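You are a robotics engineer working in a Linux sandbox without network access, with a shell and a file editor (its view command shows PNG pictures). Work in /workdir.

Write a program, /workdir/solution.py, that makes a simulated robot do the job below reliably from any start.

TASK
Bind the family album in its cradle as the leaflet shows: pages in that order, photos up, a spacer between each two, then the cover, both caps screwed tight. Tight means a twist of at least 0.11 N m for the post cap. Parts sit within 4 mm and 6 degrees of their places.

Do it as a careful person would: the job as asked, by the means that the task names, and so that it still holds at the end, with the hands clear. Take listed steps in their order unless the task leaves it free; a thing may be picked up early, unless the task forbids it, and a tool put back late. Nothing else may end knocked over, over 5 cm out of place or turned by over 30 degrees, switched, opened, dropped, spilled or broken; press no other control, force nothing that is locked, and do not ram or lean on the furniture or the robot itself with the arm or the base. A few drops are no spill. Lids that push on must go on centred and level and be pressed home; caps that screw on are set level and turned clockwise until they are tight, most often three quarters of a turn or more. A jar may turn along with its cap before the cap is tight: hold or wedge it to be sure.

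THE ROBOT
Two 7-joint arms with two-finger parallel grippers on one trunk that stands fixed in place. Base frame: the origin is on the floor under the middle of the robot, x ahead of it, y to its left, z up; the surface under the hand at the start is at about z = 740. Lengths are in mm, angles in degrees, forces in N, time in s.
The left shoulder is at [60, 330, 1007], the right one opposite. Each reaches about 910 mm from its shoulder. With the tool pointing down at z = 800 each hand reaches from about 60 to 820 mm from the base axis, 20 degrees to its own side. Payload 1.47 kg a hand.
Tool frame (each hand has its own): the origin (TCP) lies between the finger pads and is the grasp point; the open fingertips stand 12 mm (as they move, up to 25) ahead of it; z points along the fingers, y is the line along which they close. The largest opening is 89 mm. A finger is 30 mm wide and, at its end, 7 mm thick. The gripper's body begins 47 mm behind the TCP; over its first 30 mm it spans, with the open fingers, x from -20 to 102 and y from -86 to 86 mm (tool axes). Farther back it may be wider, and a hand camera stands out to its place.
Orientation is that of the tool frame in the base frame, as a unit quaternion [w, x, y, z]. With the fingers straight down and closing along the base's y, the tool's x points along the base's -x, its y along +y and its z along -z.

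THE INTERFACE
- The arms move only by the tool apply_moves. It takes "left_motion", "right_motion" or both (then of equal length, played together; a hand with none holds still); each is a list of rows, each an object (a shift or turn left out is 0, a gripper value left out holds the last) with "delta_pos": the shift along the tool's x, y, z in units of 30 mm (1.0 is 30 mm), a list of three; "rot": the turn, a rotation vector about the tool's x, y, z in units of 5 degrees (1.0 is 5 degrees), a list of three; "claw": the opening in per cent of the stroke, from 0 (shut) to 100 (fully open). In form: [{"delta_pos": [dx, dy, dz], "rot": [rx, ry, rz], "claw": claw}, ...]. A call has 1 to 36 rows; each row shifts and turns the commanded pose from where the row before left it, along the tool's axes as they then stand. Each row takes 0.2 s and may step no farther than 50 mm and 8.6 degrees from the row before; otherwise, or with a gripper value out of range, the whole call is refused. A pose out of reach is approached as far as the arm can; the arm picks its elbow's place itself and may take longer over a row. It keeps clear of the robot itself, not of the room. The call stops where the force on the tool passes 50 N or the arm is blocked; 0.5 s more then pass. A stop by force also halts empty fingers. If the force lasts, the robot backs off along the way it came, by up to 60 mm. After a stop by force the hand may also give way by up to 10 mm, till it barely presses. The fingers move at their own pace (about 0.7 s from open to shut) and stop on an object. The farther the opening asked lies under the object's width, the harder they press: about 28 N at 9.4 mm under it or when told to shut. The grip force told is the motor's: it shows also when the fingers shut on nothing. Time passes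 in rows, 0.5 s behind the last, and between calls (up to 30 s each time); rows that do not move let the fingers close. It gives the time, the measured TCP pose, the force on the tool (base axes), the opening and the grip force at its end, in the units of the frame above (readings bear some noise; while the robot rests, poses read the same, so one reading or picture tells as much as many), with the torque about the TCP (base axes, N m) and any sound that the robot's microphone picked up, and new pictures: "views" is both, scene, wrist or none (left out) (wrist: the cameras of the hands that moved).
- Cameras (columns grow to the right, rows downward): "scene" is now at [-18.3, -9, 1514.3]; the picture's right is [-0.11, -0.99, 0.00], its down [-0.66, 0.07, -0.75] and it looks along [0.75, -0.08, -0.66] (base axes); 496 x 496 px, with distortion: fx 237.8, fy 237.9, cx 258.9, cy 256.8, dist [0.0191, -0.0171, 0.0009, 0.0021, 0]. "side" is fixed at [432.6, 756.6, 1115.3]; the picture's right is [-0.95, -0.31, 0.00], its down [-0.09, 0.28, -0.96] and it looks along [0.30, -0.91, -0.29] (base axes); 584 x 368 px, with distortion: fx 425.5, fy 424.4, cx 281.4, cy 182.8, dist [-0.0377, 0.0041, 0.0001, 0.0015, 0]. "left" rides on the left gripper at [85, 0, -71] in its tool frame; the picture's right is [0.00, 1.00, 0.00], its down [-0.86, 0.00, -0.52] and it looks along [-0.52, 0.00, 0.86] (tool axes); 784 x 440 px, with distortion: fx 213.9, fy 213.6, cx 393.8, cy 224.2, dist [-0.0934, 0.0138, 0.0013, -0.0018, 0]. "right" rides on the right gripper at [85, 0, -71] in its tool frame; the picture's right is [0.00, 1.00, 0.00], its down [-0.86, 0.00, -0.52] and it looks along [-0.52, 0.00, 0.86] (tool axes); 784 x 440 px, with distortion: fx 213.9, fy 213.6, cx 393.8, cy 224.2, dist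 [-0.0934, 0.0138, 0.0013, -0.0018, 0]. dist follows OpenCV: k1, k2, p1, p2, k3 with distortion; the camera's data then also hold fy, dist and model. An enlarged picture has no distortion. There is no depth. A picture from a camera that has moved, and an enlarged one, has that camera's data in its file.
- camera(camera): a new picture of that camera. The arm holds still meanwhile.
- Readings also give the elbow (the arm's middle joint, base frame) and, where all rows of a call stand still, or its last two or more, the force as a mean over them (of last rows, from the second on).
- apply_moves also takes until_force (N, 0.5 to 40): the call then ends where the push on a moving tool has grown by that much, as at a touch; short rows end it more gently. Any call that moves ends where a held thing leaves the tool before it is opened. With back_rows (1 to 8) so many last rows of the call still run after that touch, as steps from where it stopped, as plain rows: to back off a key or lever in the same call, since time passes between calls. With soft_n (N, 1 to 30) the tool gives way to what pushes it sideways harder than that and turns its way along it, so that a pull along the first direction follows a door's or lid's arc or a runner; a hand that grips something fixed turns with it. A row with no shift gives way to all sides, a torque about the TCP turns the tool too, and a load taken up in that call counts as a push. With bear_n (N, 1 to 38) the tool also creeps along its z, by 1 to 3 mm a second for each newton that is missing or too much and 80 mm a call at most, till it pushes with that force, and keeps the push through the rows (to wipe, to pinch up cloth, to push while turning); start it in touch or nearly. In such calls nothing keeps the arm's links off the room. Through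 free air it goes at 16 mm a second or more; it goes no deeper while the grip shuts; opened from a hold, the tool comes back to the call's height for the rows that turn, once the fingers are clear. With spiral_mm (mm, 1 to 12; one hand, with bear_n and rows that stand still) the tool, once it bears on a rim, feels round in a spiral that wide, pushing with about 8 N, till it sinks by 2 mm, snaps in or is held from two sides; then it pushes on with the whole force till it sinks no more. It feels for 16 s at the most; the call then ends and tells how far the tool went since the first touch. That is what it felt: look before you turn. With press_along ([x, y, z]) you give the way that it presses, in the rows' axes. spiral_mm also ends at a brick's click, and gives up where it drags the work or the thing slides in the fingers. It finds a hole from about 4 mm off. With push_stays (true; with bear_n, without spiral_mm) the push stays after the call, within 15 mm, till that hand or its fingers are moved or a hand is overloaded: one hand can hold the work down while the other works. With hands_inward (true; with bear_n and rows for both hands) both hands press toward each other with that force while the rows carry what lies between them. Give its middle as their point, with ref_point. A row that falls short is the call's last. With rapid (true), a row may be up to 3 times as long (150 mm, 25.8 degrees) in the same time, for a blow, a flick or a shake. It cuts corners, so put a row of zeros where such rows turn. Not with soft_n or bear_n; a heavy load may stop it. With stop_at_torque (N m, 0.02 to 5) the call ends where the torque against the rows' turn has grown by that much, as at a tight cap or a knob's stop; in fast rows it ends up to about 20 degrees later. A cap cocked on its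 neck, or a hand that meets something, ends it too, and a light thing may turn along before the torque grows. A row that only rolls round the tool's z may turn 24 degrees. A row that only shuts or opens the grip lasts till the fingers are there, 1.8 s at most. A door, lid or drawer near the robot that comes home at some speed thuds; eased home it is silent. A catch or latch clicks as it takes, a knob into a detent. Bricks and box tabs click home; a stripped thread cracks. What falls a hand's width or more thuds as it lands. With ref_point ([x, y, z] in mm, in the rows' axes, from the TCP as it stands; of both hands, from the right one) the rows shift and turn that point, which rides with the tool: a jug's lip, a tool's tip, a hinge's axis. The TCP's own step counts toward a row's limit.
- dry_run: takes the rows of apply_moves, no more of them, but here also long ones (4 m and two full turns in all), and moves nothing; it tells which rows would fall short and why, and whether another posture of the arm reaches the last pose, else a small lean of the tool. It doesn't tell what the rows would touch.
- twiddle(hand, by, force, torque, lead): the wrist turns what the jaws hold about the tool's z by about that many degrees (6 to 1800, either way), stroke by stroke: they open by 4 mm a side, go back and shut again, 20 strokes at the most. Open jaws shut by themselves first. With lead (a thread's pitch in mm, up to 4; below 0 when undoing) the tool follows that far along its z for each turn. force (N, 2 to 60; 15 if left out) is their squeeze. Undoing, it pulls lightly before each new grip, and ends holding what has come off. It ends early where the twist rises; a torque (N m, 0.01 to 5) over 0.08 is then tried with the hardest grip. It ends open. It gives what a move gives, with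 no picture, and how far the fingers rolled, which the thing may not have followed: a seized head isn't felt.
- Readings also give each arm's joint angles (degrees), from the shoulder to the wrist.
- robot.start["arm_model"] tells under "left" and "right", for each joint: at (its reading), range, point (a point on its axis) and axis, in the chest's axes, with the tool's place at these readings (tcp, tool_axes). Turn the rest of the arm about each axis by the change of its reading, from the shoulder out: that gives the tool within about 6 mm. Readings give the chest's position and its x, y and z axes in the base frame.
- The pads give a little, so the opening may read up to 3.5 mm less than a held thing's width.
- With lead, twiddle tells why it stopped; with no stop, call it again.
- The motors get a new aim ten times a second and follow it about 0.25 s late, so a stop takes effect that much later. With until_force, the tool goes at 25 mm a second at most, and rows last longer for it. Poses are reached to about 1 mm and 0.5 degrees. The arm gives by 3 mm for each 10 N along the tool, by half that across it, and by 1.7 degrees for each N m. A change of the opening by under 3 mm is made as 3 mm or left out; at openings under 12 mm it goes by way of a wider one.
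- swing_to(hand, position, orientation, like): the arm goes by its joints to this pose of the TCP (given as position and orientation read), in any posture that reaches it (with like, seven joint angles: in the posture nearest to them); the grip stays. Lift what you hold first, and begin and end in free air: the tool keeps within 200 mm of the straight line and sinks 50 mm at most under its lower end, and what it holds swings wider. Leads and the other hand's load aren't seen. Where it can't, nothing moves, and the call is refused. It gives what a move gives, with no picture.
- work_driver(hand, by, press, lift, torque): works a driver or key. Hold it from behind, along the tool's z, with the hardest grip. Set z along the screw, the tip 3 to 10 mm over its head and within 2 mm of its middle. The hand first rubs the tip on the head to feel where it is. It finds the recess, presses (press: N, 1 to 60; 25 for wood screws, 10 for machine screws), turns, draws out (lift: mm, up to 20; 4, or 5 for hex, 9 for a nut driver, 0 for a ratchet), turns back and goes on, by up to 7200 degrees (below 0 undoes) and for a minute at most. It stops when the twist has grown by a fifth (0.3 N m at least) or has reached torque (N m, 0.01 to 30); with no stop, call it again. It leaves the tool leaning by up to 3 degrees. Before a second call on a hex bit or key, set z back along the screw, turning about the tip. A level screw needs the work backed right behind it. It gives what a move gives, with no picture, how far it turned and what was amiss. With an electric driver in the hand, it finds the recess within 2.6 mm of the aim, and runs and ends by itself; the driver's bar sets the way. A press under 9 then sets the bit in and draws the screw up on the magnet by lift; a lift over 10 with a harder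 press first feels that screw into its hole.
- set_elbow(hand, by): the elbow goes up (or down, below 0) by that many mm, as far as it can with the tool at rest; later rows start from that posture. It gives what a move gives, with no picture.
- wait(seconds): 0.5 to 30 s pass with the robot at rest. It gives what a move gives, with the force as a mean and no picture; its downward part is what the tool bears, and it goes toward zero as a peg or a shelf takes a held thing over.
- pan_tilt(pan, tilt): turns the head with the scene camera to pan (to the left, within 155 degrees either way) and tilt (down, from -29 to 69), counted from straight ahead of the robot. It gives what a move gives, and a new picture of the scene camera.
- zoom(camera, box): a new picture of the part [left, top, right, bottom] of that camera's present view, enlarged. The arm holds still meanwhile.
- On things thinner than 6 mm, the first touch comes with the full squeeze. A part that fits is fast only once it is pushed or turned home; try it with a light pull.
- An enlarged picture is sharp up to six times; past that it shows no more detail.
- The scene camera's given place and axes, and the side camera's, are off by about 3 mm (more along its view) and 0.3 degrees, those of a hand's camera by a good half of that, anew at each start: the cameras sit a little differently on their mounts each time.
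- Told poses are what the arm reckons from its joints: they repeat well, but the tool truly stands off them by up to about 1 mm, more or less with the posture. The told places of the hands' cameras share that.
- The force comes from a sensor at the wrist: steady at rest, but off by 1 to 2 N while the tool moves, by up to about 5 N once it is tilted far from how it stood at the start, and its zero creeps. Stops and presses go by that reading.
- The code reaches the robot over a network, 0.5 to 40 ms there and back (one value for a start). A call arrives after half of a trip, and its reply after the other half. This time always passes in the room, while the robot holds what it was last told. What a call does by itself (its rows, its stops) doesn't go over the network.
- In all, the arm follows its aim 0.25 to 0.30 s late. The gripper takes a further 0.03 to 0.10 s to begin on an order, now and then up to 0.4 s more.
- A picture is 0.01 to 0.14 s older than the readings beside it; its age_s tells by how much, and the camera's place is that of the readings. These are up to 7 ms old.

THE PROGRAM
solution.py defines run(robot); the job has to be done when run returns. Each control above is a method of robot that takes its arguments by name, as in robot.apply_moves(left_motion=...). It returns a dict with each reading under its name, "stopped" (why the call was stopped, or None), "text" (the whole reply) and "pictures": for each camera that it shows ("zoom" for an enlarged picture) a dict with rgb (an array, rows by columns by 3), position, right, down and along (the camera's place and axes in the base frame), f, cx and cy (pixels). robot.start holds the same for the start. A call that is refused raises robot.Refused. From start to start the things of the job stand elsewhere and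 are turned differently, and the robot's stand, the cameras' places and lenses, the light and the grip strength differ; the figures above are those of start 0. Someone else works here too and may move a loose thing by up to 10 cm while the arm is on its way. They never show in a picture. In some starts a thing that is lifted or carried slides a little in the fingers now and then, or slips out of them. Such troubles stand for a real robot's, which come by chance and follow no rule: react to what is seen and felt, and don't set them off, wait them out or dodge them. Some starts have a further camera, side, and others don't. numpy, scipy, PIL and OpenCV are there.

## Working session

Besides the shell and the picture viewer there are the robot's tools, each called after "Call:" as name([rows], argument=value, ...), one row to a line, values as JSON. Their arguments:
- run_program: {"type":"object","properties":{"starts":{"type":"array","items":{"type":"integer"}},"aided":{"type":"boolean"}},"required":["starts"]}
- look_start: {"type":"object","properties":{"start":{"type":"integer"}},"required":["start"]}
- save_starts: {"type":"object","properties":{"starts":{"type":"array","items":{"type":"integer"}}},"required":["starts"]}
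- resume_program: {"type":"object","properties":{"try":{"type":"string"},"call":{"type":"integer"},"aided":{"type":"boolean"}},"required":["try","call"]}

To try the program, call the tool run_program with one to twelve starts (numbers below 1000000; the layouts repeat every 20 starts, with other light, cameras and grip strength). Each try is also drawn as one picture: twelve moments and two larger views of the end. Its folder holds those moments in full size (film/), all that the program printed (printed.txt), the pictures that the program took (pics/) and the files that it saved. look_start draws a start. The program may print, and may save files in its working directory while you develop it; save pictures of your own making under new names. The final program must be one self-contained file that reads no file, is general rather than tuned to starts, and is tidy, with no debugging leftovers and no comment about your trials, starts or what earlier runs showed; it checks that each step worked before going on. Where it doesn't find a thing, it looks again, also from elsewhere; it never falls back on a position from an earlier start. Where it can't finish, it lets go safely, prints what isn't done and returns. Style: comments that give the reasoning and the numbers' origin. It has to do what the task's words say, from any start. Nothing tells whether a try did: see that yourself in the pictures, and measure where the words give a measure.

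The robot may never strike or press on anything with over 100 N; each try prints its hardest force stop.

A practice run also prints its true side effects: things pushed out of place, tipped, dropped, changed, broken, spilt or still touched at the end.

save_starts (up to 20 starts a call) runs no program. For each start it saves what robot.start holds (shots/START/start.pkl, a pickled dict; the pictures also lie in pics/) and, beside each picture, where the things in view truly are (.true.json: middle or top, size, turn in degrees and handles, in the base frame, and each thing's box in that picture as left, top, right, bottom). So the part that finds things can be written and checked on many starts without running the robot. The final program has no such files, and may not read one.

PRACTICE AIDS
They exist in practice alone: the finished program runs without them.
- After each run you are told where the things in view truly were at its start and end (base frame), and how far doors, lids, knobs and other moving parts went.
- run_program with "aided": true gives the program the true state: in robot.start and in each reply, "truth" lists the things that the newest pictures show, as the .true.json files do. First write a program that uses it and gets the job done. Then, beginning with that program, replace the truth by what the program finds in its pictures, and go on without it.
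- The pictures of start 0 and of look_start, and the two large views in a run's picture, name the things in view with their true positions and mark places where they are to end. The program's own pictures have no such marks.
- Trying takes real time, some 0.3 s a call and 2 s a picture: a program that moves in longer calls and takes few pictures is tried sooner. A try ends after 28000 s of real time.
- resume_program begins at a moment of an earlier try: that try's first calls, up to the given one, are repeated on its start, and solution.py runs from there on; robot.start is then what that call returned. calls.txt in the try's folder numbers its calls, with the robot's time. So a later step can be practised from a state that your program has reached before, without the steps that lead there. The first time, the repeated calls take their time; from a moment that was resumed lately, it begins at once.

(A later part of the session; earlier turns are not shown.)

View /workdir/v/m.png

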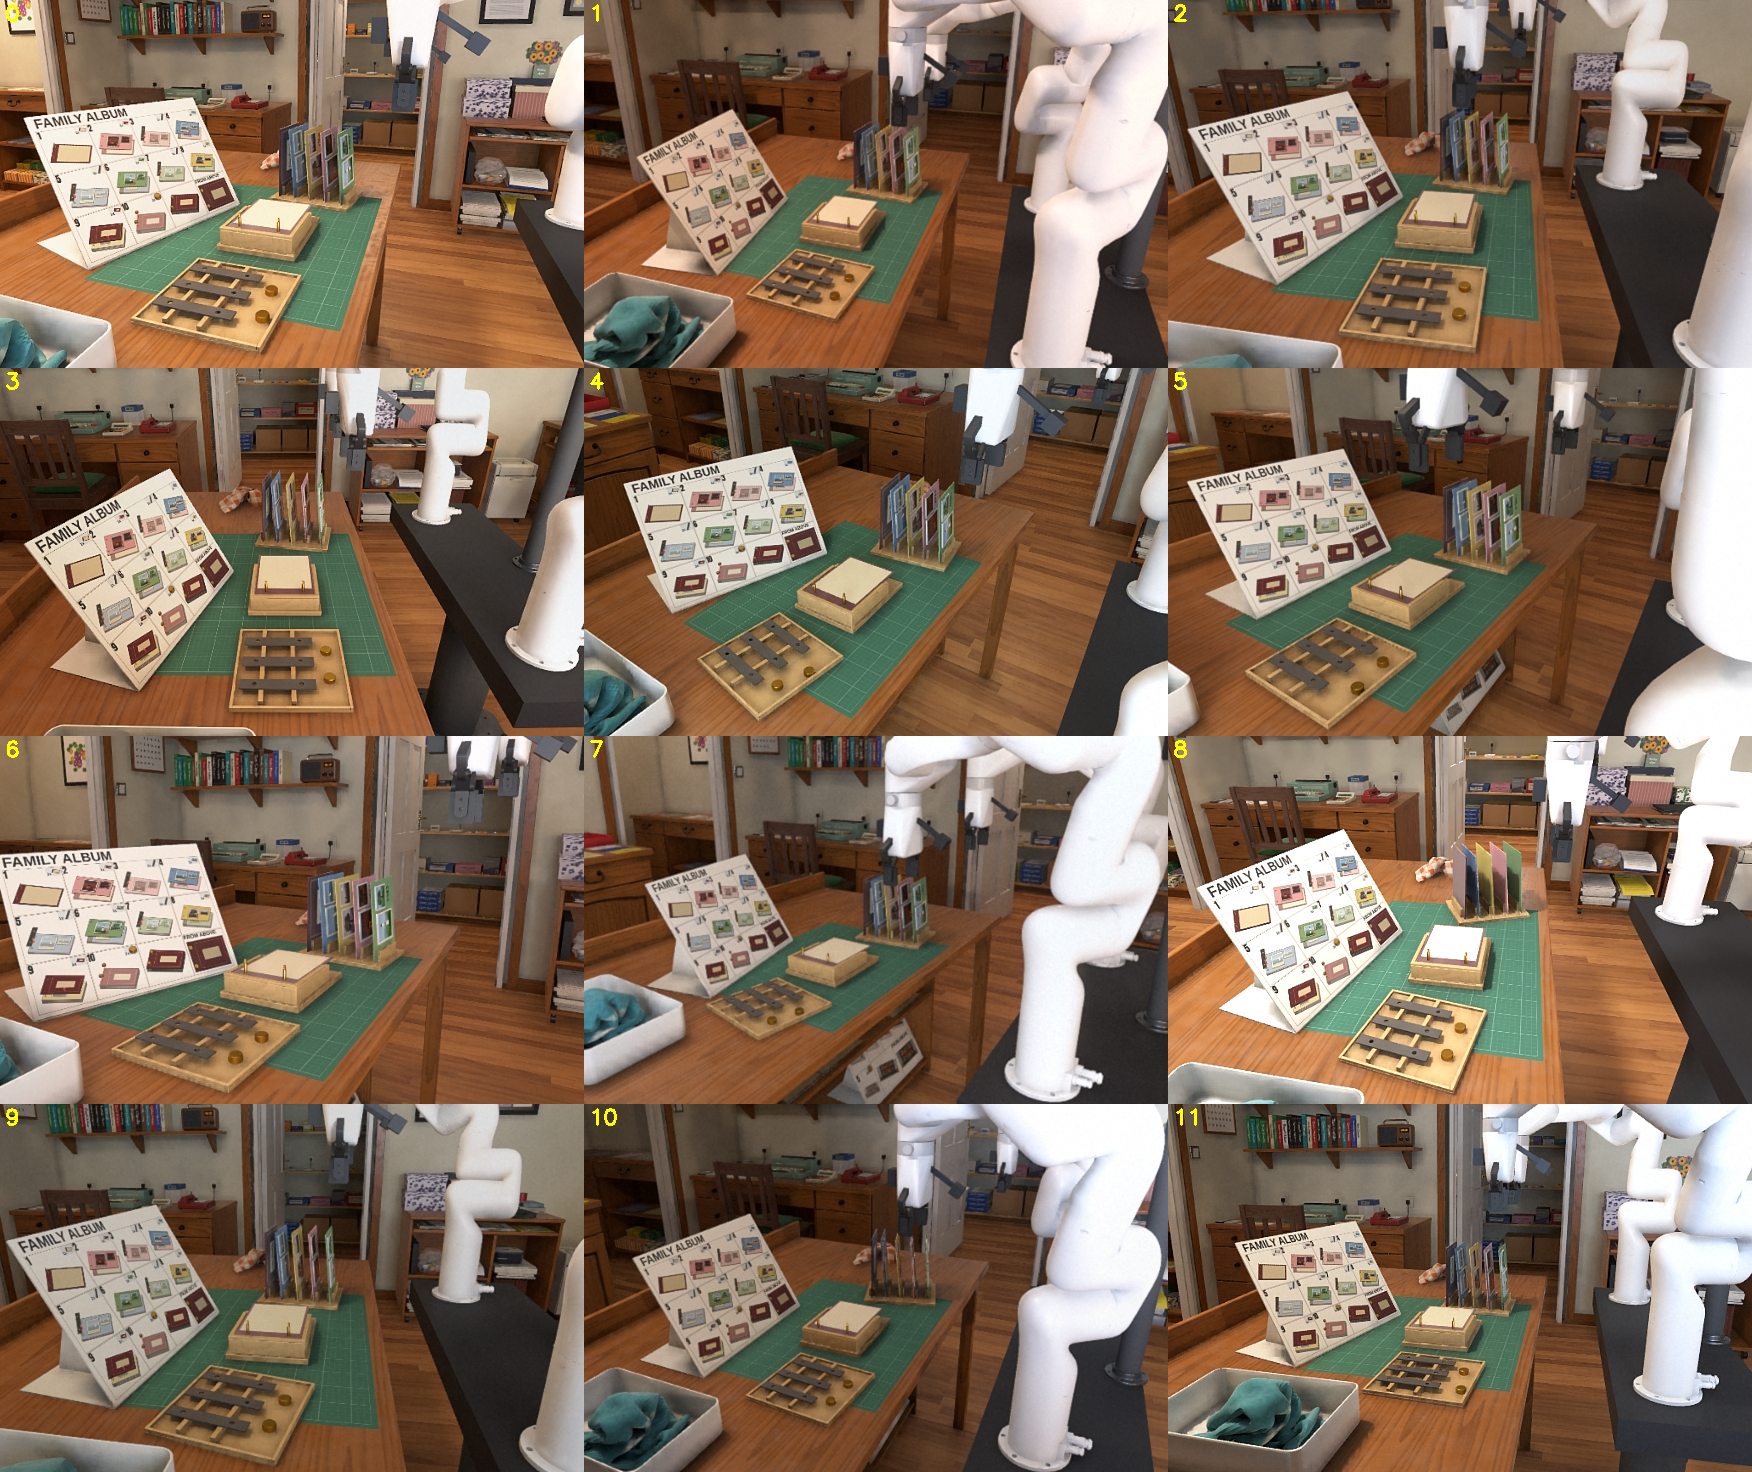

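```bash
cd /workdir; cat > solution.py <<'E'
import numpy as np, cv2, pickle
def sv(name,p):
    cv2.imwrite(name+'.png',p['rgb'][:,:,::-1])
    print(name,{k:(v if k!='rgb' else v.shape) for k,v in p.items()})
def run(robot):
    print([m for m in dir(robot) if not m.startswith('_')])
    r=robot.zoom(camera='side',box=[20,90,250,280]); sv('leaf_side',r['pictures']['zoom']); print(r['text'])
    r=robot.zoom(camera='side',box=[20,90,130,200]); sv('leaf_side1',r['pictures']['zoom'])
    r=robot.zoom(camera='side',box=[210,180,330,270]); sv('cradle_side',r['pictures']['zoom'])
    r=robot.zoom(camera='side',box=[260,115,370,220]); sv('rack_side',r['pictures']['zoom'])
    r=robot.zoom(camera='side',box=[130,250,310,360]); sv('tray_side',r['pictures']['zoom'])
    r=robot.zoom(camera='scene',box=[200,180,290,270]); sv('leaf_scene',r['pictures']['zoom'])
    r=robot.zoom(camera='scene',box=[270,220,360,310]); sv('rack_scene',r['pictures']['zoom'])
    r=robot.zoom(camera='left',box=[280,220,410,320]); sv('cradle_left',r['pictures']['zoom'])
    r=robot.zoom(camera='left',box=[400,210,530,310]); sv('tray_left',r['pictures']['zoom'])
    r=robot.zoom(camera='right',box=[380,190,520,370]); sv('rack_right',r['pictures']['zoom'])
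E
```

```text
(no output)
```

Call:
run_program(starts=[0], aided=true)

```text
start 0: the program ran to its end; ended at 0 s after 10 calls; force stops 0; side effects: none; picture: runs/002_start0/film.png
truly, at the start (base frame, mm): album page middle [642.0, -303.0, 840.0], turned -7.0 degrees; spacer strip middle [722.0, 285.0, 756.0], turned -90.0 degrees; album page middle [725.0, -312.0, 840.0], turned -7.0 degrees; spacer strip middle [722.0, 230.0, 756.0], turned -90.0 degrees; album page middle [600.0, -298.0, 840.0], turned -7.0 degrees; spacer strip middle [722.0, 175.0, 756.0], turned -90.0 degrees; album page middle [685.0, -307.0, 840.0], turned -7.0 degrees; album cover middle [761.0, -316.0, 840.0], turned 173.0 degrees; post cap middle [621.0, 265.0, 750.0], turned 124.0 degrees; post cap middle [632.0, 195.0, 750.0], turned 90.0 degrees; page rack middle [678.0, -307.0, 758.0], turned -97.0 degrees; album back middle [710.0, -30.0, 800.0], turned -90.0 degrees; binding cradle middle [710.0, -30.0, 765.0], turned -90.0 degrees; binding tray middle [700.0, 230.0, 747.0], turned -90.0 degrees
truly, at the end (base frame, mm): album page middle [642.0, -303.0, 840.0], turned -7.0 degrees; spacer strip middle [722.0, 285.0, 756.0], turned -90.0 degrees; album page middle [725.0, -312.0, 840.0], turned -7.0 degrees; spacer strip middle [722.0, 230.0, 756.0], turned -90.0 degrees; album page middle [600.0, -298.0, 840.0], turned -7.0 degrees; spacer strip middle [722.0, 175.0, 756.0], turned -90.0 degrees; album page middle [685.0, -307.0, 840.0], turned -7.0 degrees; album cover middle [761.0, -316.0, 840.0], turned 173.0 degrees; post cap middle [621.0, 265.0, 750.0], turned 124.0 degrees; post cap middle [632.0, 195.0, 750.0], turned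 90.0 degrees; page rack middle [678.0, -307.0, 758.0], turned -97.0 degrees; album back middle [710.0, -30.0, 800.0], turned -90.0 degrees; binding cradle middle [710.0, -30.0, 765.0], turned -90.0 degrees; binding tray middle [700.0, 230.0, 747.0], turned -90.0 degrees
8, 'age_s': 0.066, 'rgb': (372, 584, 3)}
1.92 times; it has an f, cx and cy of its own
leaf_side1 {'position': array([ 432.6,  756.6, 1115.3]), 'right': array([-0.9507, -0.3101,  0.    ]), 'down': array([-0.0914,  0.2803, -0.9556]), 'along': array([ 0.2963, -0.9084, -0.2948]), 'f': 1411.1, 'cx': 986.4, 'cy': 314.1, 'age_s': 0.096, 'rgb': (372, 584, 3)}
cradle_side {'position': array([ 432.6,  756.6, 1115.3]), 'right': array([-0.9507, -0.3101,  0.    ]), 'down': array([-0.0914,  0.2803, -0.9556]), 'along': array([ 0.2963, -0.9084, -0.2948]), 'f': 1750.2, 'cx': 339.2, 'cy': 11.5, 'age_s': 0.069, 'rgb': (372, 584, 3)}
rack_side {'position': array([ 432.6,  756.6, 1115.3]), 'right': array([-0.9507, -0.3101,  0.    ]), 'down': array([-0.0914,  0.2803, -0.9556]), 'along': array([ 0.2963, -0.9084, -0.2948]), 'f': 1501.2, 'cx': 173.2, 'cy': 240.3, 'age_s': 0.099, 'rgb': (372, 584, 3)}
tray_side {'position': array([ 432.6,  756.6, 1115.3]), 'right': array([-0.9507, -0.3101,  0.    ]), 'down': array([-0.0914,  0.2803, -0.9556]), 'along': array([ 0.2963, -0.9084, -0.2948]), 'f': 1364.1, 'cx': 492.0, 'cy': -210.4, 'age_s': 0.062, 'rgb': (372, 584, 3)}
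leaf_scene {'position': array([ -18.3,   -9. , 1514.3]), 'right': array([-0.1078, -0.9942,  0.    ]), 'down': array([-0.6565,  0.0712, -0.751 ]), 'along': array([ 0.7466, -0.0809, -0.6603]), 'f': 1310.4, 'cx': 324.5, 'cy': 423.1, 'age_s': 0.043, 'rgb': (496, 496, 3)}
rack_scene {'position': array([ -18.3,   -9. , 1514.3]), 'right': array([-0.1078, -0.9942,  0.    ]), 'down': array([-0.6565,  0.0712, -0.751 ]), 'along': array([ 0.7466, -0.0809, -0.6603]), 'f': 1311.8, 'cx': -59.9, 'cy': 202.8, 'age_s': 0.039, 'rgb': (496, 496, 3)}
cradle_left {'position': array([ 370.6,   81.7, 1119.8]), 'right': array([ 1.5e-03,  1.0e+00, -3.0e-04]), 'down': array([ 0.8552, -0.0011,  0.5183]), 'along': array([ 0.5183, -0.001 , -0.8552]), 'f': 907.9, 'cx': 608.4, 'cy': 18.6, 'age_s': 0.025, 'rgb': (443, 784, 3)}
tray_left {'position': array([ 370.6,   81.7, 1119.8]), 'right': array([ 1.4e-03,  1.0e+00, -4.0e-04]), 'down': array([ 0.8552, -0.001 ,  0.5183]), 'along': array([ 0.5183, -0.001 , -0.8552]), 'f': 897.7, 'cx': 75.8, 'cy': 62.6, 'age_s': 0.032, 'rgb': (443, 784, 3)}
rack_right {'position': array([ 395.8, -412.5, 1096.5]), 'right': array([ 9.0e-04,  1.0e+00, -1.5e-03]), 'down': array([ 0.8544, -0.    ,  0.5198]), 'along': array([ 0.5198, -0.0018, -0.8544]), 'f': 489.6, 'cx': 251.2, 'cy': 81.7, 'age_s': 0.028, 'rgb': (443, 784, 3)}
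```

```bash
cd /workdir; ls -R runs | head -60; head -c 1500 runs/002_start0/printed.txt; cat runs/002_start0/calls.txt
```

```text
runs:
002_start0

runs/002_start0:
calls.txt
cradle_left.png
cradle_side.png
film
film.png
leaf_scene.png
leaf_side.png
leaf_side1.png
pics
printed.txt
rack_right.png
rack_scene.png
rack_side.png
solution.py
tray_left.png
tray_side.png

runs/002_start0/film:
00_0s.png
01_0s.png
02_0s.png
03_0s.png
04_0s.png
05_0s.png
06_0s.png
07_0s.png
08_0s.png
09_0s.png
10_0s.png
11_0s.png

runs/002_start0/pics:
000_left.json
000_left.png
000_right.json
000_right.png
000_scene.json
000_scene.png
000_side.json
000_side.png
001_zoom.json
001_zoom.png
002_zoom.json
002_zoom.png
003_zoom.json
003_zoom.png
004_zoom.json
004_zoom.png
005_zoom.json
005_zoom.png
006_zoom.json
006_zoom.png
007_zoom.json
007_zoom.png
008_zoom.json
008_zoom.png
['Refused', 'start']
leaf_side {'position': array([ 432.6,  756.6, 1115.3]), 'right': array([-0.9507, -0.3101,  0.    ]), 'down': array([-0.0914,  0.2803, -0.9556]), 'along': array([ 0.2963, -0.9084, -0.2948]), 'f': 816.6, 'cx': 577.7, 'cy': 181.8, 'age_s': 0.066, 'rgb': (372, 584, 3)}
1.92 times; it has an f, cx and cy of its own
leaf_side1 {'position': array([ 432.6,  756.6, 1115.3]), 'right': array([-0.9507, -0.3101,  0.    ]), 'down': array([-0.0914,  0.2803, -0.9556]), 'along': array([ 0.2963, -0.9084, -0.2948]), 'f': 1411.1, 'cx': 986.4, 'cy': 314.1, 'age_s': 0.096, 'rgb': (372, 584, 3)}
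cradle_side {'position': array([ 432.6,  756.6, 1115.3]), 'right': array([-0.9507, -0.3101,  0.    ]), 'down': array([-0.0914,  0.2803, -0.9556]), 'along': array([ 0.2963, -0.9084, -0.2948]), 'f': 1750.2, 'cx': 339.2, 'cy': 11.5, 'age_s': 0.069, 'rgb': (372, 584, 3)}
rack_side {'position': array([ 432.6,  756.6, 1115.3]), 'right': array([-0.9507, -0.3101,  0.    ]), 'down': array([-0.0914,  0.2803, -0.9556]), 'along': array([ 0.2963, -0.9084, -0.2948]), 'f': 1501.2, 'cx': 173.2, 'cy': 240.3, 'age_s': 0.099, 'rgb': (372, 584, 3)}
tray_side {'position': array([ 432.6,  756.6, 1115.3]), 'right': array([-0.9507, -0.3101,  0.    ]), 'down': array([-0.0914,  0.2803, -0.9556]), 'along': array([ 0.2963, -0.9084, -0.2948]), 'f': 1364.1, 'cx': 492.0, 'cy': -210.4, 'age_s': 0.062, 'rgb': (372, 584, 3)}
leaf_scene {'position': array([ -18.3,   -9. , 1514.3]), 'right': array([-0.1078, -0.9942,  0.  1 0.1 s zoom
2 0.1 s zoom
3 0.1 s zoom
4 0.1 s zoom
5 0.2 s zoom
6 0.2 s zoom
7 0.2 s zoom
8 0.3 s zoom
9 0.3 s zoom
10 0.4 s zoom
```

```bash
cd /workdir; cat > tile.py <<'E'
import cv2,sys,numpy as np
# tile.py out ncols scale files...
out=sys.argv[1]; nc=int(sys.argv[2]); sc=float(sys.argv[3])
ims=[]
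for f in sys.argv[4:]:
    im=cv2.imread(f)
    if sc!=1: im=cv2.resize(im,None,fx=sc,fy=sc,interpolation=cv2.INTER_AREA if sc<1 else cv2.INTER_CUBIC)
    cv2.putText(im,'/'.join(f.split('/')[-1:])[:-4],(3,14),0,0.5,(0,255,255),1)
    ims.append(im)
h=max(i.shape[0] for i in ims); w=max(i.shape[1] for i in ims)
ims=[cv2.copyMakeBorder(i,0,h-i.shape[0],0,w-i.shape[1],0) for i in ims]
while len(ims)%nc: ims.append(np.zeros_like(ims[0]))
cv2.imwrite(out,np.vstack([np.hstack(ims[i:i+nc]) for i in range(0,len(ims),nc)]))
E
R=runs/002_start0; python3 tile.py v/a.png 2 1.3 $R/leaf_side.png $R/leaf_side1.png $R/cradle_side.png $R/rack_side.png $R/tray_side.png;  python3 tile.py v/b.png 2 1 $R/leaf_scene.png $R/rack_scene.png $R/cradle_left.png $R/tray_left.png $R/rack_right.png
```

```text
(no output)
```

View /workdir/v/a.png

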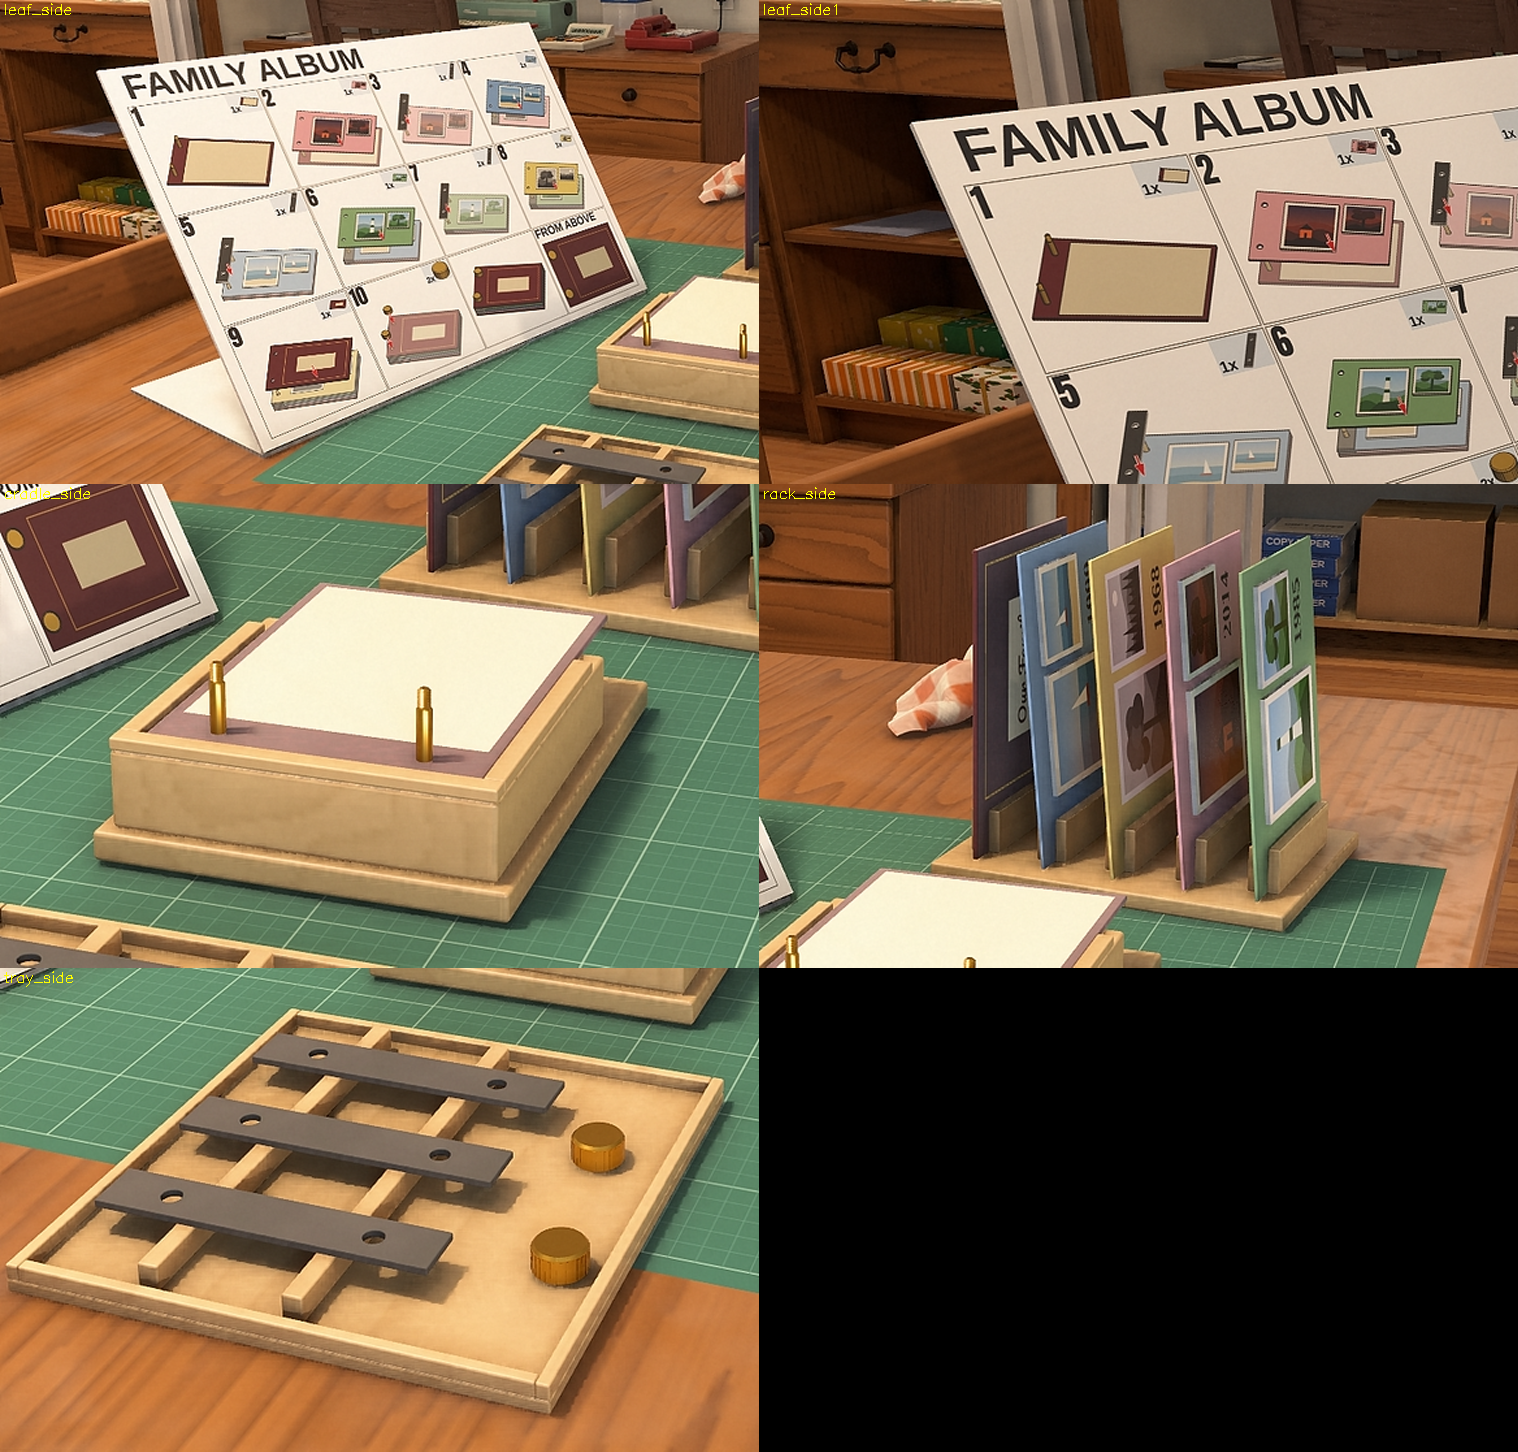

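View /workdir/v/b.png

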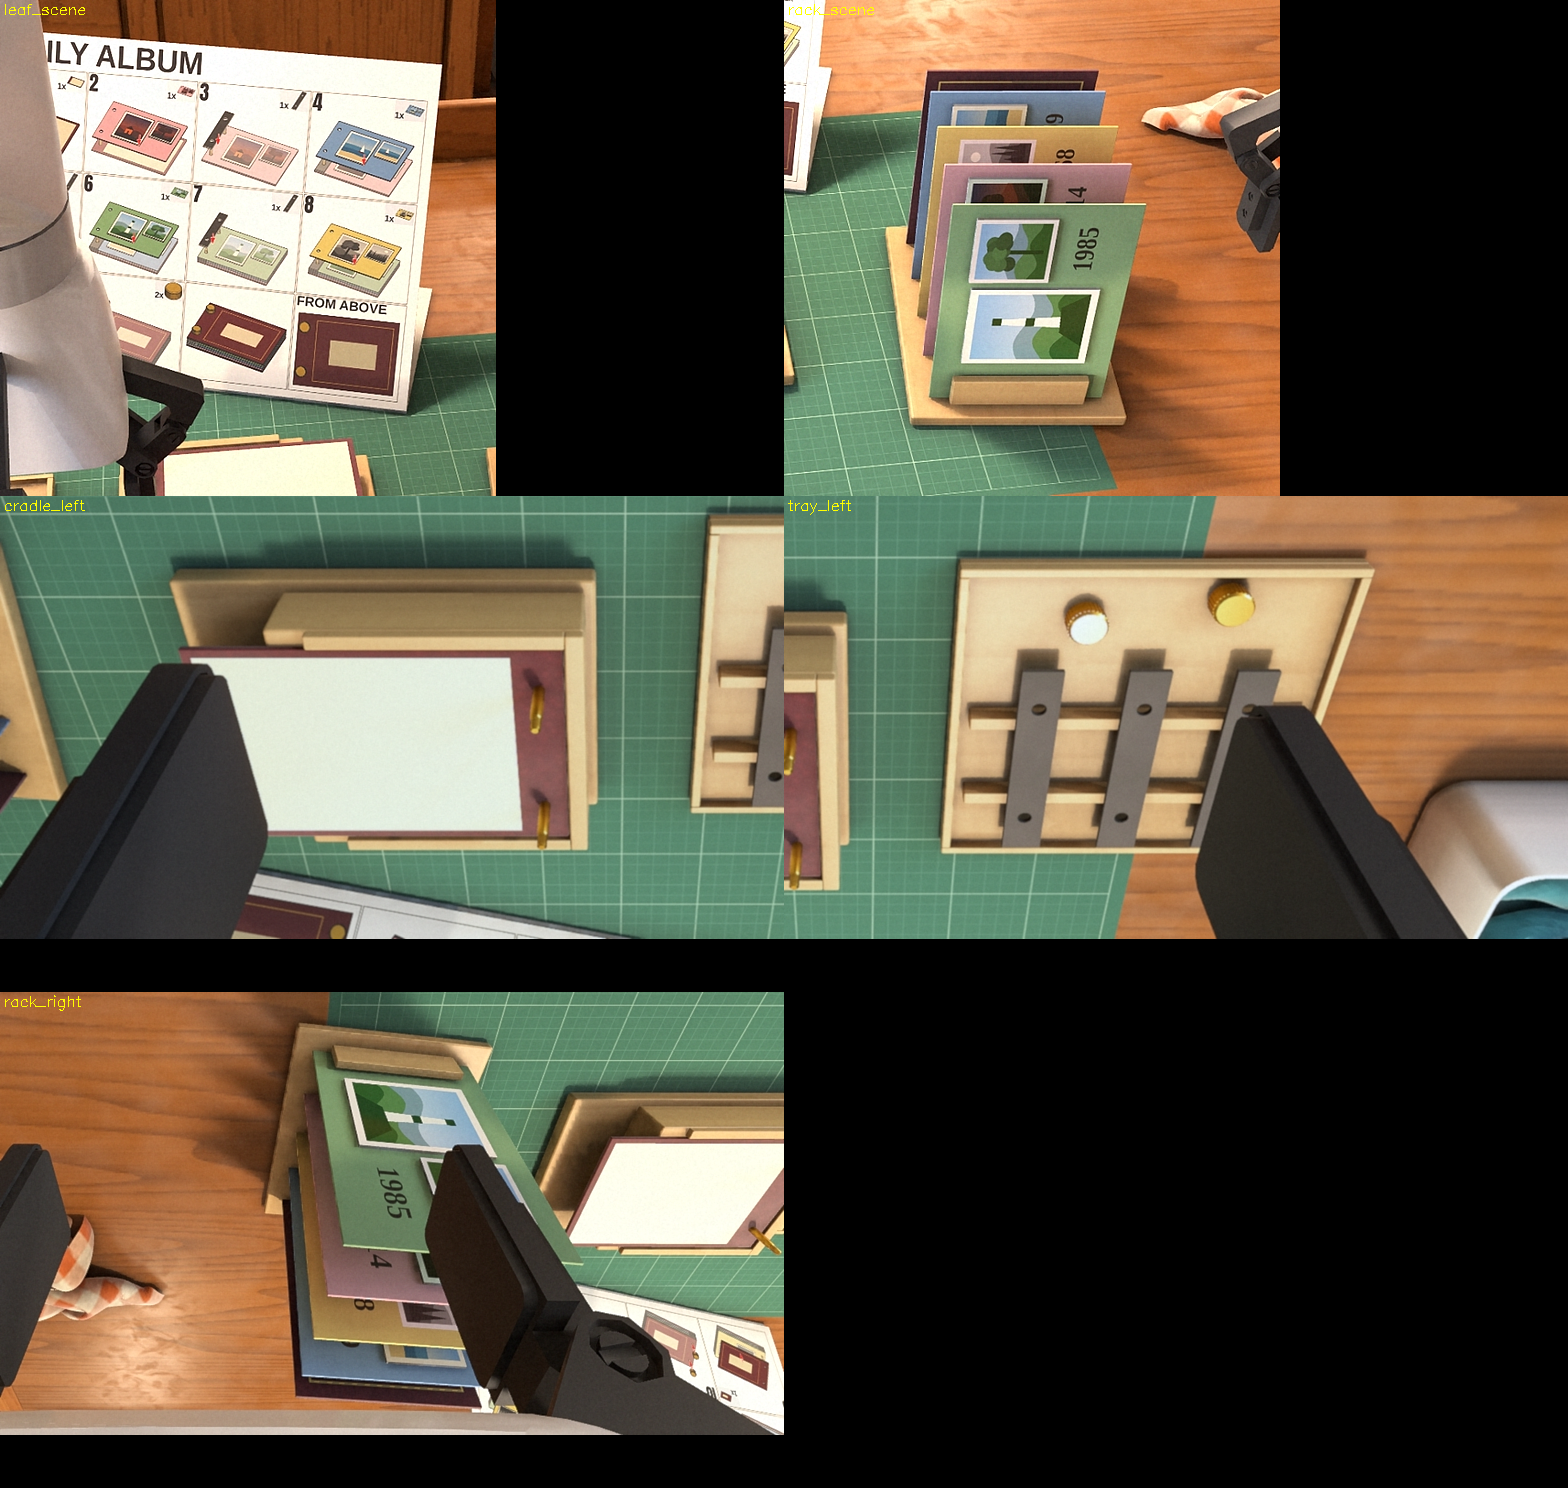

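```bash
cd /workdir; cat > kin.py <<'E'
import numpy as np, pickle, json, glob
from scipy.spatial.transform import Rotation as Rot
def rotm(axis,deg):
    a=np.asarray(axis,float); a=a/np.linalg.norm(a); t=np.radians(deg)
    K=np.array([[0,-a[2],a[1]],[a[2],0,-a[0]],[-a[1],a[0],0]])
    return np.eye(3)+np.sin(t)*K+(1-np.cos(t))*K@K
class Arm:
    def __init__(s,start,hand):
        m=start['arm_model'][hand]; c=np.array(start['chest position']); A=np.array(start['chest axes']).T
        s.at=np.array(m['at']); s.lo,s.hi=np.array(m['range']).T
        s.pt=np.array(m['point'])@A.T+c; s.ax=np.array(m['axis'])@A.T
        s.tcp=A@np.array(m['tcp'])+c; s.R=A@np.array(m['tool_axes']).T
    def fk(s,q):
        R=np.eye(3); t=np.zeros(3); P=[];X=[]
        for i in range(7):
            P.append(R@s.pt[i]+t); X.append(R@s.ax[i])
            Ri=rotm(s.ax[i],q[i]-s.at[i])
            t=t+R@(s.pt[i]-Ri@s.pt[i]); R=R@Ri
        return R@s.tcp+t,R@s.R,np.array(P),np.array(X)
    def ik(s,p,R,q,n=60):
        q=np.array(q,float)
        for _ in range(n):
            pp,RR,P,X=s.fk(q)
            e=np.r_[(p-pp)/300,Rot.from_matrix(R@RR.T).as_rotvec()]
            if np.abs(e).max()<1e-3: return q
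            J=np.vstack([np.cross(X,pp-P).T/300,X.T])
            dq=np.degrees(J.T@np.linalg.solve(J@J.T+1e-3*np.eye(6),e))
            q=np.clip(q+dq*min(1,25/np.abs(dq).max()),s.lo,s.hi)
        return None
def load(s):
    d=pickle.load(open(f'/workdir/shots/{s}/start.pkl','rb'))
    T={}
    for f in glob.glob(f'/workdir/shots/{s}/pics/*.true.json'):
        for t in json.load(open(f))['things']:
            if 'size' in t: T[(t['name'],tuple(t['centre']))]=t
    return d,[T[k] for k in sorted(T)]
if __name__=='__main__':
    np.set_printoptions(precision=1,suppress=True,linewidth=150)
    for s in (0,4):
      d,T=load(s)
      for h in ('left','right'):
        a=Arm(d,h)
        p,R,P,X=a.fk(np.zeros(7)); print(h,p,R.round(3).tolist(),P.round(1).tolist(),X.round(3).tolist(),sep='\n')
E
python3 kin.py
```

```text
left
[ -40.8  330.  1889.1]
[[-1.0, -0.0, 0.0], [0.0, -1.0, 0.0], [0.0, 0.0, 1.0]]
[[60.1, 330.0, 1006.8], [60.1, 330.0, 1006.8], [60.1, 330.0, 1299.8], [112.6, 330.0, 1299.8], [35.2, 330.0, 1642.3], [35.2, 330.0, 1642.3], [-40.8, 330.0, 1739.3]]
[[0.0, 0.0, -1.0], [0.0, 1.0, 0.0], [0.0, 0.0, -1.0], [0.0, 1.0, -0.0], [0.0, -0.0, -1.0], [0.0, 1.0, 0.0], [-0.0, -0.0, -1.0]]
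right
[ -40.9 -330.  1889. ]
[[-1.0, -0.0, -0.0], [0.0, -1.0, -0.0], [-0.0, -0.0, 1.0]]
[[60.1, -330.0, 1006.8], [60.1, -330.0, 1006.8], [60.1, -330.0, 1299.8], [112.6, -330.0, 1299.8], [35.1, -329.9, 1642.3], [35.1, -329.9, 1642.3], [-40.9, -330.0, 1739.2]]
[[0.0, 0.0, 1.0], [-0.0, 1.0, 0.0], [-0.0, 0.0, 1.0], [0.0, 1.0, -0.0], [-0.0, 0.0, 1.0], [0.0, 1.0, -0.0], [-0.0, -0.0, 1.0]]
left
[ -41.1  330.1 1889.5]
[[-1.0, 0.0, 0.0], [-0.0, -1.0, 0.0], [0.0, 0.0, 1.0]]
[[60.0, 330.0, 1007.1], [60.0, 330.0, 1007.1], [60.0, 330.0, 1300.1], [112.5, 330.0, 1300.1], [35.0, 330.1, 1642.7], [35.0, 330.1, 1642.7], [-41.0, 330.0, 1739.7]]
[[0.0, 0.0, -1.0], [0.0, 1.0, 0.0], [-0.0, -0.0, -1.0], [0.0, 1.0, -0.0], [0.0, -0.0, -1.0], [-0.0, 1.0, -0.0], [-0.0, -0.0, -1.0]]
right
[ -40.9 -330.  1889.4]
[[-1.0, -0.0, 0.0], [0.0, -1.0, 0.0], [0.0, 0.0, 1.0]]
[[60.0, -330.0, 1007.1], [60.0, -330.0, 1007.1], [60.0, -330.0, 1300.1], [112.5, -330.0, 1300.1], [35.1, -330.0, 1642.6], [35.1, -330.0, 1642.6], [-40.9, -330.0, 1739.6]]
[[0.0, 0.0, 1.0], [0.0, 1.0, 0.0], [-0.0, 0.0, 1.0], [0.0, 1.0, -0.0], [-0.0, 0.0, 1.0], [0.0, 1.0, -0.0], [0.0, 0.0, 1.0]]
```

```bash
cd /workdir; cat > aik.py <<'E'
import numpy as np
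from kin import *
def unit(v): return v/np.linalg.norm(v,axis=-1,keepdims=True)
LO=np.array([-175,-116,-175,-3,-175,-95,-175.]);HI=np.array([175,118,175,181,175,178,175.])
def postures(hand,p,R,step=5):
    """all joint solutions, parametrised by the last joint"""
    sg=1 if hand=='right' else -1
    S=np.array([60,-330*sg,1007.])
    q7=np.radians(np.arange(-175,176,step)); x,y,z=R.T
    # frame of link 6
    c,s=np.cos(q7*sg)[:,None],np.sin(q7*sg)[:,None]
    X6=-(c*x-s*y); Y6=-(s*x+c*y)
    W=p-247*z+76*X6
    d=W-S; D=np.linalg.norm(d,axis=1); dh=d/D[:,None]
    a,b=np.hypot(293,52.5),np.hypot(342.5,77.5)
    cb=(b*b+D*D-a*a)/(2*b*D); ok=np.abs(cb)<1
    beta=np.arccos(np.clip(cb,-1,1))+np.arctan2(77.5,342.5)
    A,B=(dh*z).sum(1),(dh*X6).sum(1); r=np.hypot(A,B); ph=np.arctan2(B,A)
    k=np.cos(beta)/r; ok&=np.abs(k)<1
    out=[]
    for br in (1,-1):
        t=ph+br*np.arccos(np.clip(k,-1,1))
        f=np.cos(t)[:,None]*z+np.sin(t)[:,None]*X6   # forearm axis
        q6=-t
        e=unit(f-(f*dh).sum(1)[:,None]*dh) # side to which f leans
        X4=np.cos(beta)[:,None]*e-np.sin(beta)[:,None]*dh
        E=W-342.5*f+77.5*X4
        Y4=np.cross(f,X4)
        q5=np.arctan2((np.cross(Y4,Y6)*f).sum(1),(Y4*Y6).sum(1))
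        u=unit(E-S); g=np.arctan2(52.5,293)
        Z3=np.cos(g)*u-np.sin(g)*np.cross(Y4,u); X3=np.cross(Y4,Z3)
        q4=np.arctan2((f*X3).sum(1),(f*Z3).sum(1))
        for fl in (1,-1):
            q2=fl*np.arccos(np.clip(Z3[:,2],-1,1)); q1=np.arctan2(fl*Z3[:,1],fl*Z3[:,0])
            Y2=np.stack([-np.sin(q1),np.cos(q1),0*q1],1)
            q3=np.arctan2((np.cross(Y2,Y4)*Z3).sum(1),(Y2*Y4).sum(1))
            q=np.degrees(np.stack([q1*sg,q2,q3*sg,q4,q5*sg,q6,q7],1))
            q[:,5]=(q[:,5]+140)%360-140; q[:,3]=(q[:,3]+90)%360-90
            good=ok&(q>=LO).all(1)&(q<=HI).all(1)
            out.append(np.hstack([q,E,W])[good])
    return np.vstack(out)
if __name__=='__main__':
    np.set_printoptions(precision=1,suppress=True,linewidth=170)
    d,T=load(0)
    for h in ('left','right'):
        a=Arm(d,h)
        Q=postures(h,a.tcp,a.R,10)
        for q in Q[::4]:
            p,R,P,X=a.fk(q[:7]); print(q,(p-a.tcp),np.abs(R-a.R).max().round(3))
        print(a.at)
E
python3 aik.py
```

```text
[ 114.5   35.9 -104.   104.1   34.7   86.6 -175.    39.4  162.1 1251.9  380.    88.  1295.1] [ 0.1 -0.1 -0.1] 0.0
[ -61.4   16.2  102.6  105.8  -16.1   78.3 -135.   138.8  367.7 1291.5  401.9  135.1 1295.1] [ 0. -0. -0.] 0.0
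[ -15.7   91.6  137.6   98.4  -83.2  137.2  -95.   352.6  375.4 1037.5  449.   157.1 1295.1] [0.1 0.1 0. ] 0.0
[ -58.2  -21.8   78.   105.4   21.6   80.1 -165.    51.8  219.1 1283.1  382.3  101.1 1295.1] [ 0.1  0.  -0.1] 0.0
[ 126.8  -29.6  -77.3  104.7  -29.    83.4 -125.   181.6  407.2 1267.5  412.1  143.7 1295.1] [ 0.1 -0.1  0. ] 0.0
[ -84.8  -73.4   58.9   99.9   65.9  116.   165.    80.    54.  1116.6  382.3   61.7 1295.1] [ 0.1  0.  -0.1] 0.0
[  -3.   100.6  151.3   98.4  -96.8  151.6  -95.   357.4  320.6  998.1  449.   157.1 1295.1] [0.1 0.1 0. ] 0.0
[   3.8   41.2   61.1   62.7  144.7  -93.6   55.   268.7  270.2 1210.6  499.3   19.1 1295.1] [ 0.1 -0.1  0. ] 0.0
[-142.9 -109.4    1.7  105.4  158.4  175.7 -165.   295.2  153.9  959.1  382.3  101.1 1295.1] [0.1 0.1 0. ] 0.0
[-159.  -108.6   -5.3  103.1 -137.5  172.5 -115.   333.1  220.   963.   423.5  150.3 1295.1] [0.2 0.1 0. ] 0.0
[-166.2  -34.8 -143.8   61.   160.3  -89.8   45.   248.5  251.6 1223.6  509.4   27.7 1295.1] [ 0.  -0.1  0. ] 0.0
[  28.9   -2.4    3.1  106.3    0.1   76.2 -148. ]
[-122.4   21.3  120.6  116.9  -19.    75.1 -175.    54.3 -423.2 1289.6  405.  -417.8 1272.6] [0.1 0.  0. ] 0.0
[ -70.6   89.7  131.3  109.7  -73.3  128.3 -135.   194.4 -593.1 1043.   427.  -464.9 1272.7] [0.  0.  0.1] 0.0
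[  88.6   31.2 -114.3  116.1   28.7   79.3  145.   111.1 -197.9 1268.8  418.5 -367.6 1272.6] [0.1 0.  0. ] 0.0
[  57.6  -21.3  -59.4  116.9  -19.    75.1 -175.    54.3 -423.2 1289.6  405.  -417.8 1272.6] [0.1 0.  0.1] 0.0
[ 109.4  -89.7  -48.7  109.7  -73.3  128.3 -135.   194.4 -593.1 1043.   427.  -464.9 1272.7] [0.1 0.  0.1] 0.0
[ -91.4  -31.2   65.7  116.1   28.7   79.3  145.   111.1 -197.9 1268.8  418.5 -367.6 1272.6] [0. 0. 0.] 0.0
[ -32.8  112.6  167.7  109.7 -106.7  168.2 -135.   310.1 -477.7  941.8  427.  -464.9 1272.7] [ 0.1 -0.1  0.1] 0.0
[ -24.2   21.7   19.2   80.2  172.8  -79.2   -5.   207.8 -377.7 1260.9  556.5 -417.8 1272.8] [0.1 0.1 0.1] 0.0
[   8.1  113.2 -170.4  110.2  110.5  170.5  115.   348.  -297.7  939.1  448.6 -342.3 1272.6] [-0.  -0.1  0.1] 0.0
[-150.9  -32.3  115.4   81.9 -151.   -83.7  -35.   236.5 -286.1 1242.6  543.  -454.7 1272.8] [ 0.1  0.1 -0. ] 0.0
[ 127.7  -33.9 -112.    82.2  148.6  -84.5   15.   208.3 -442.5 1239.3  554.2 -391.5 1272.8] [0.1 0.2 0.1] 0.0
[-57.9 -13.5  42.6 117.5   9.5  72.7 161.1]
```

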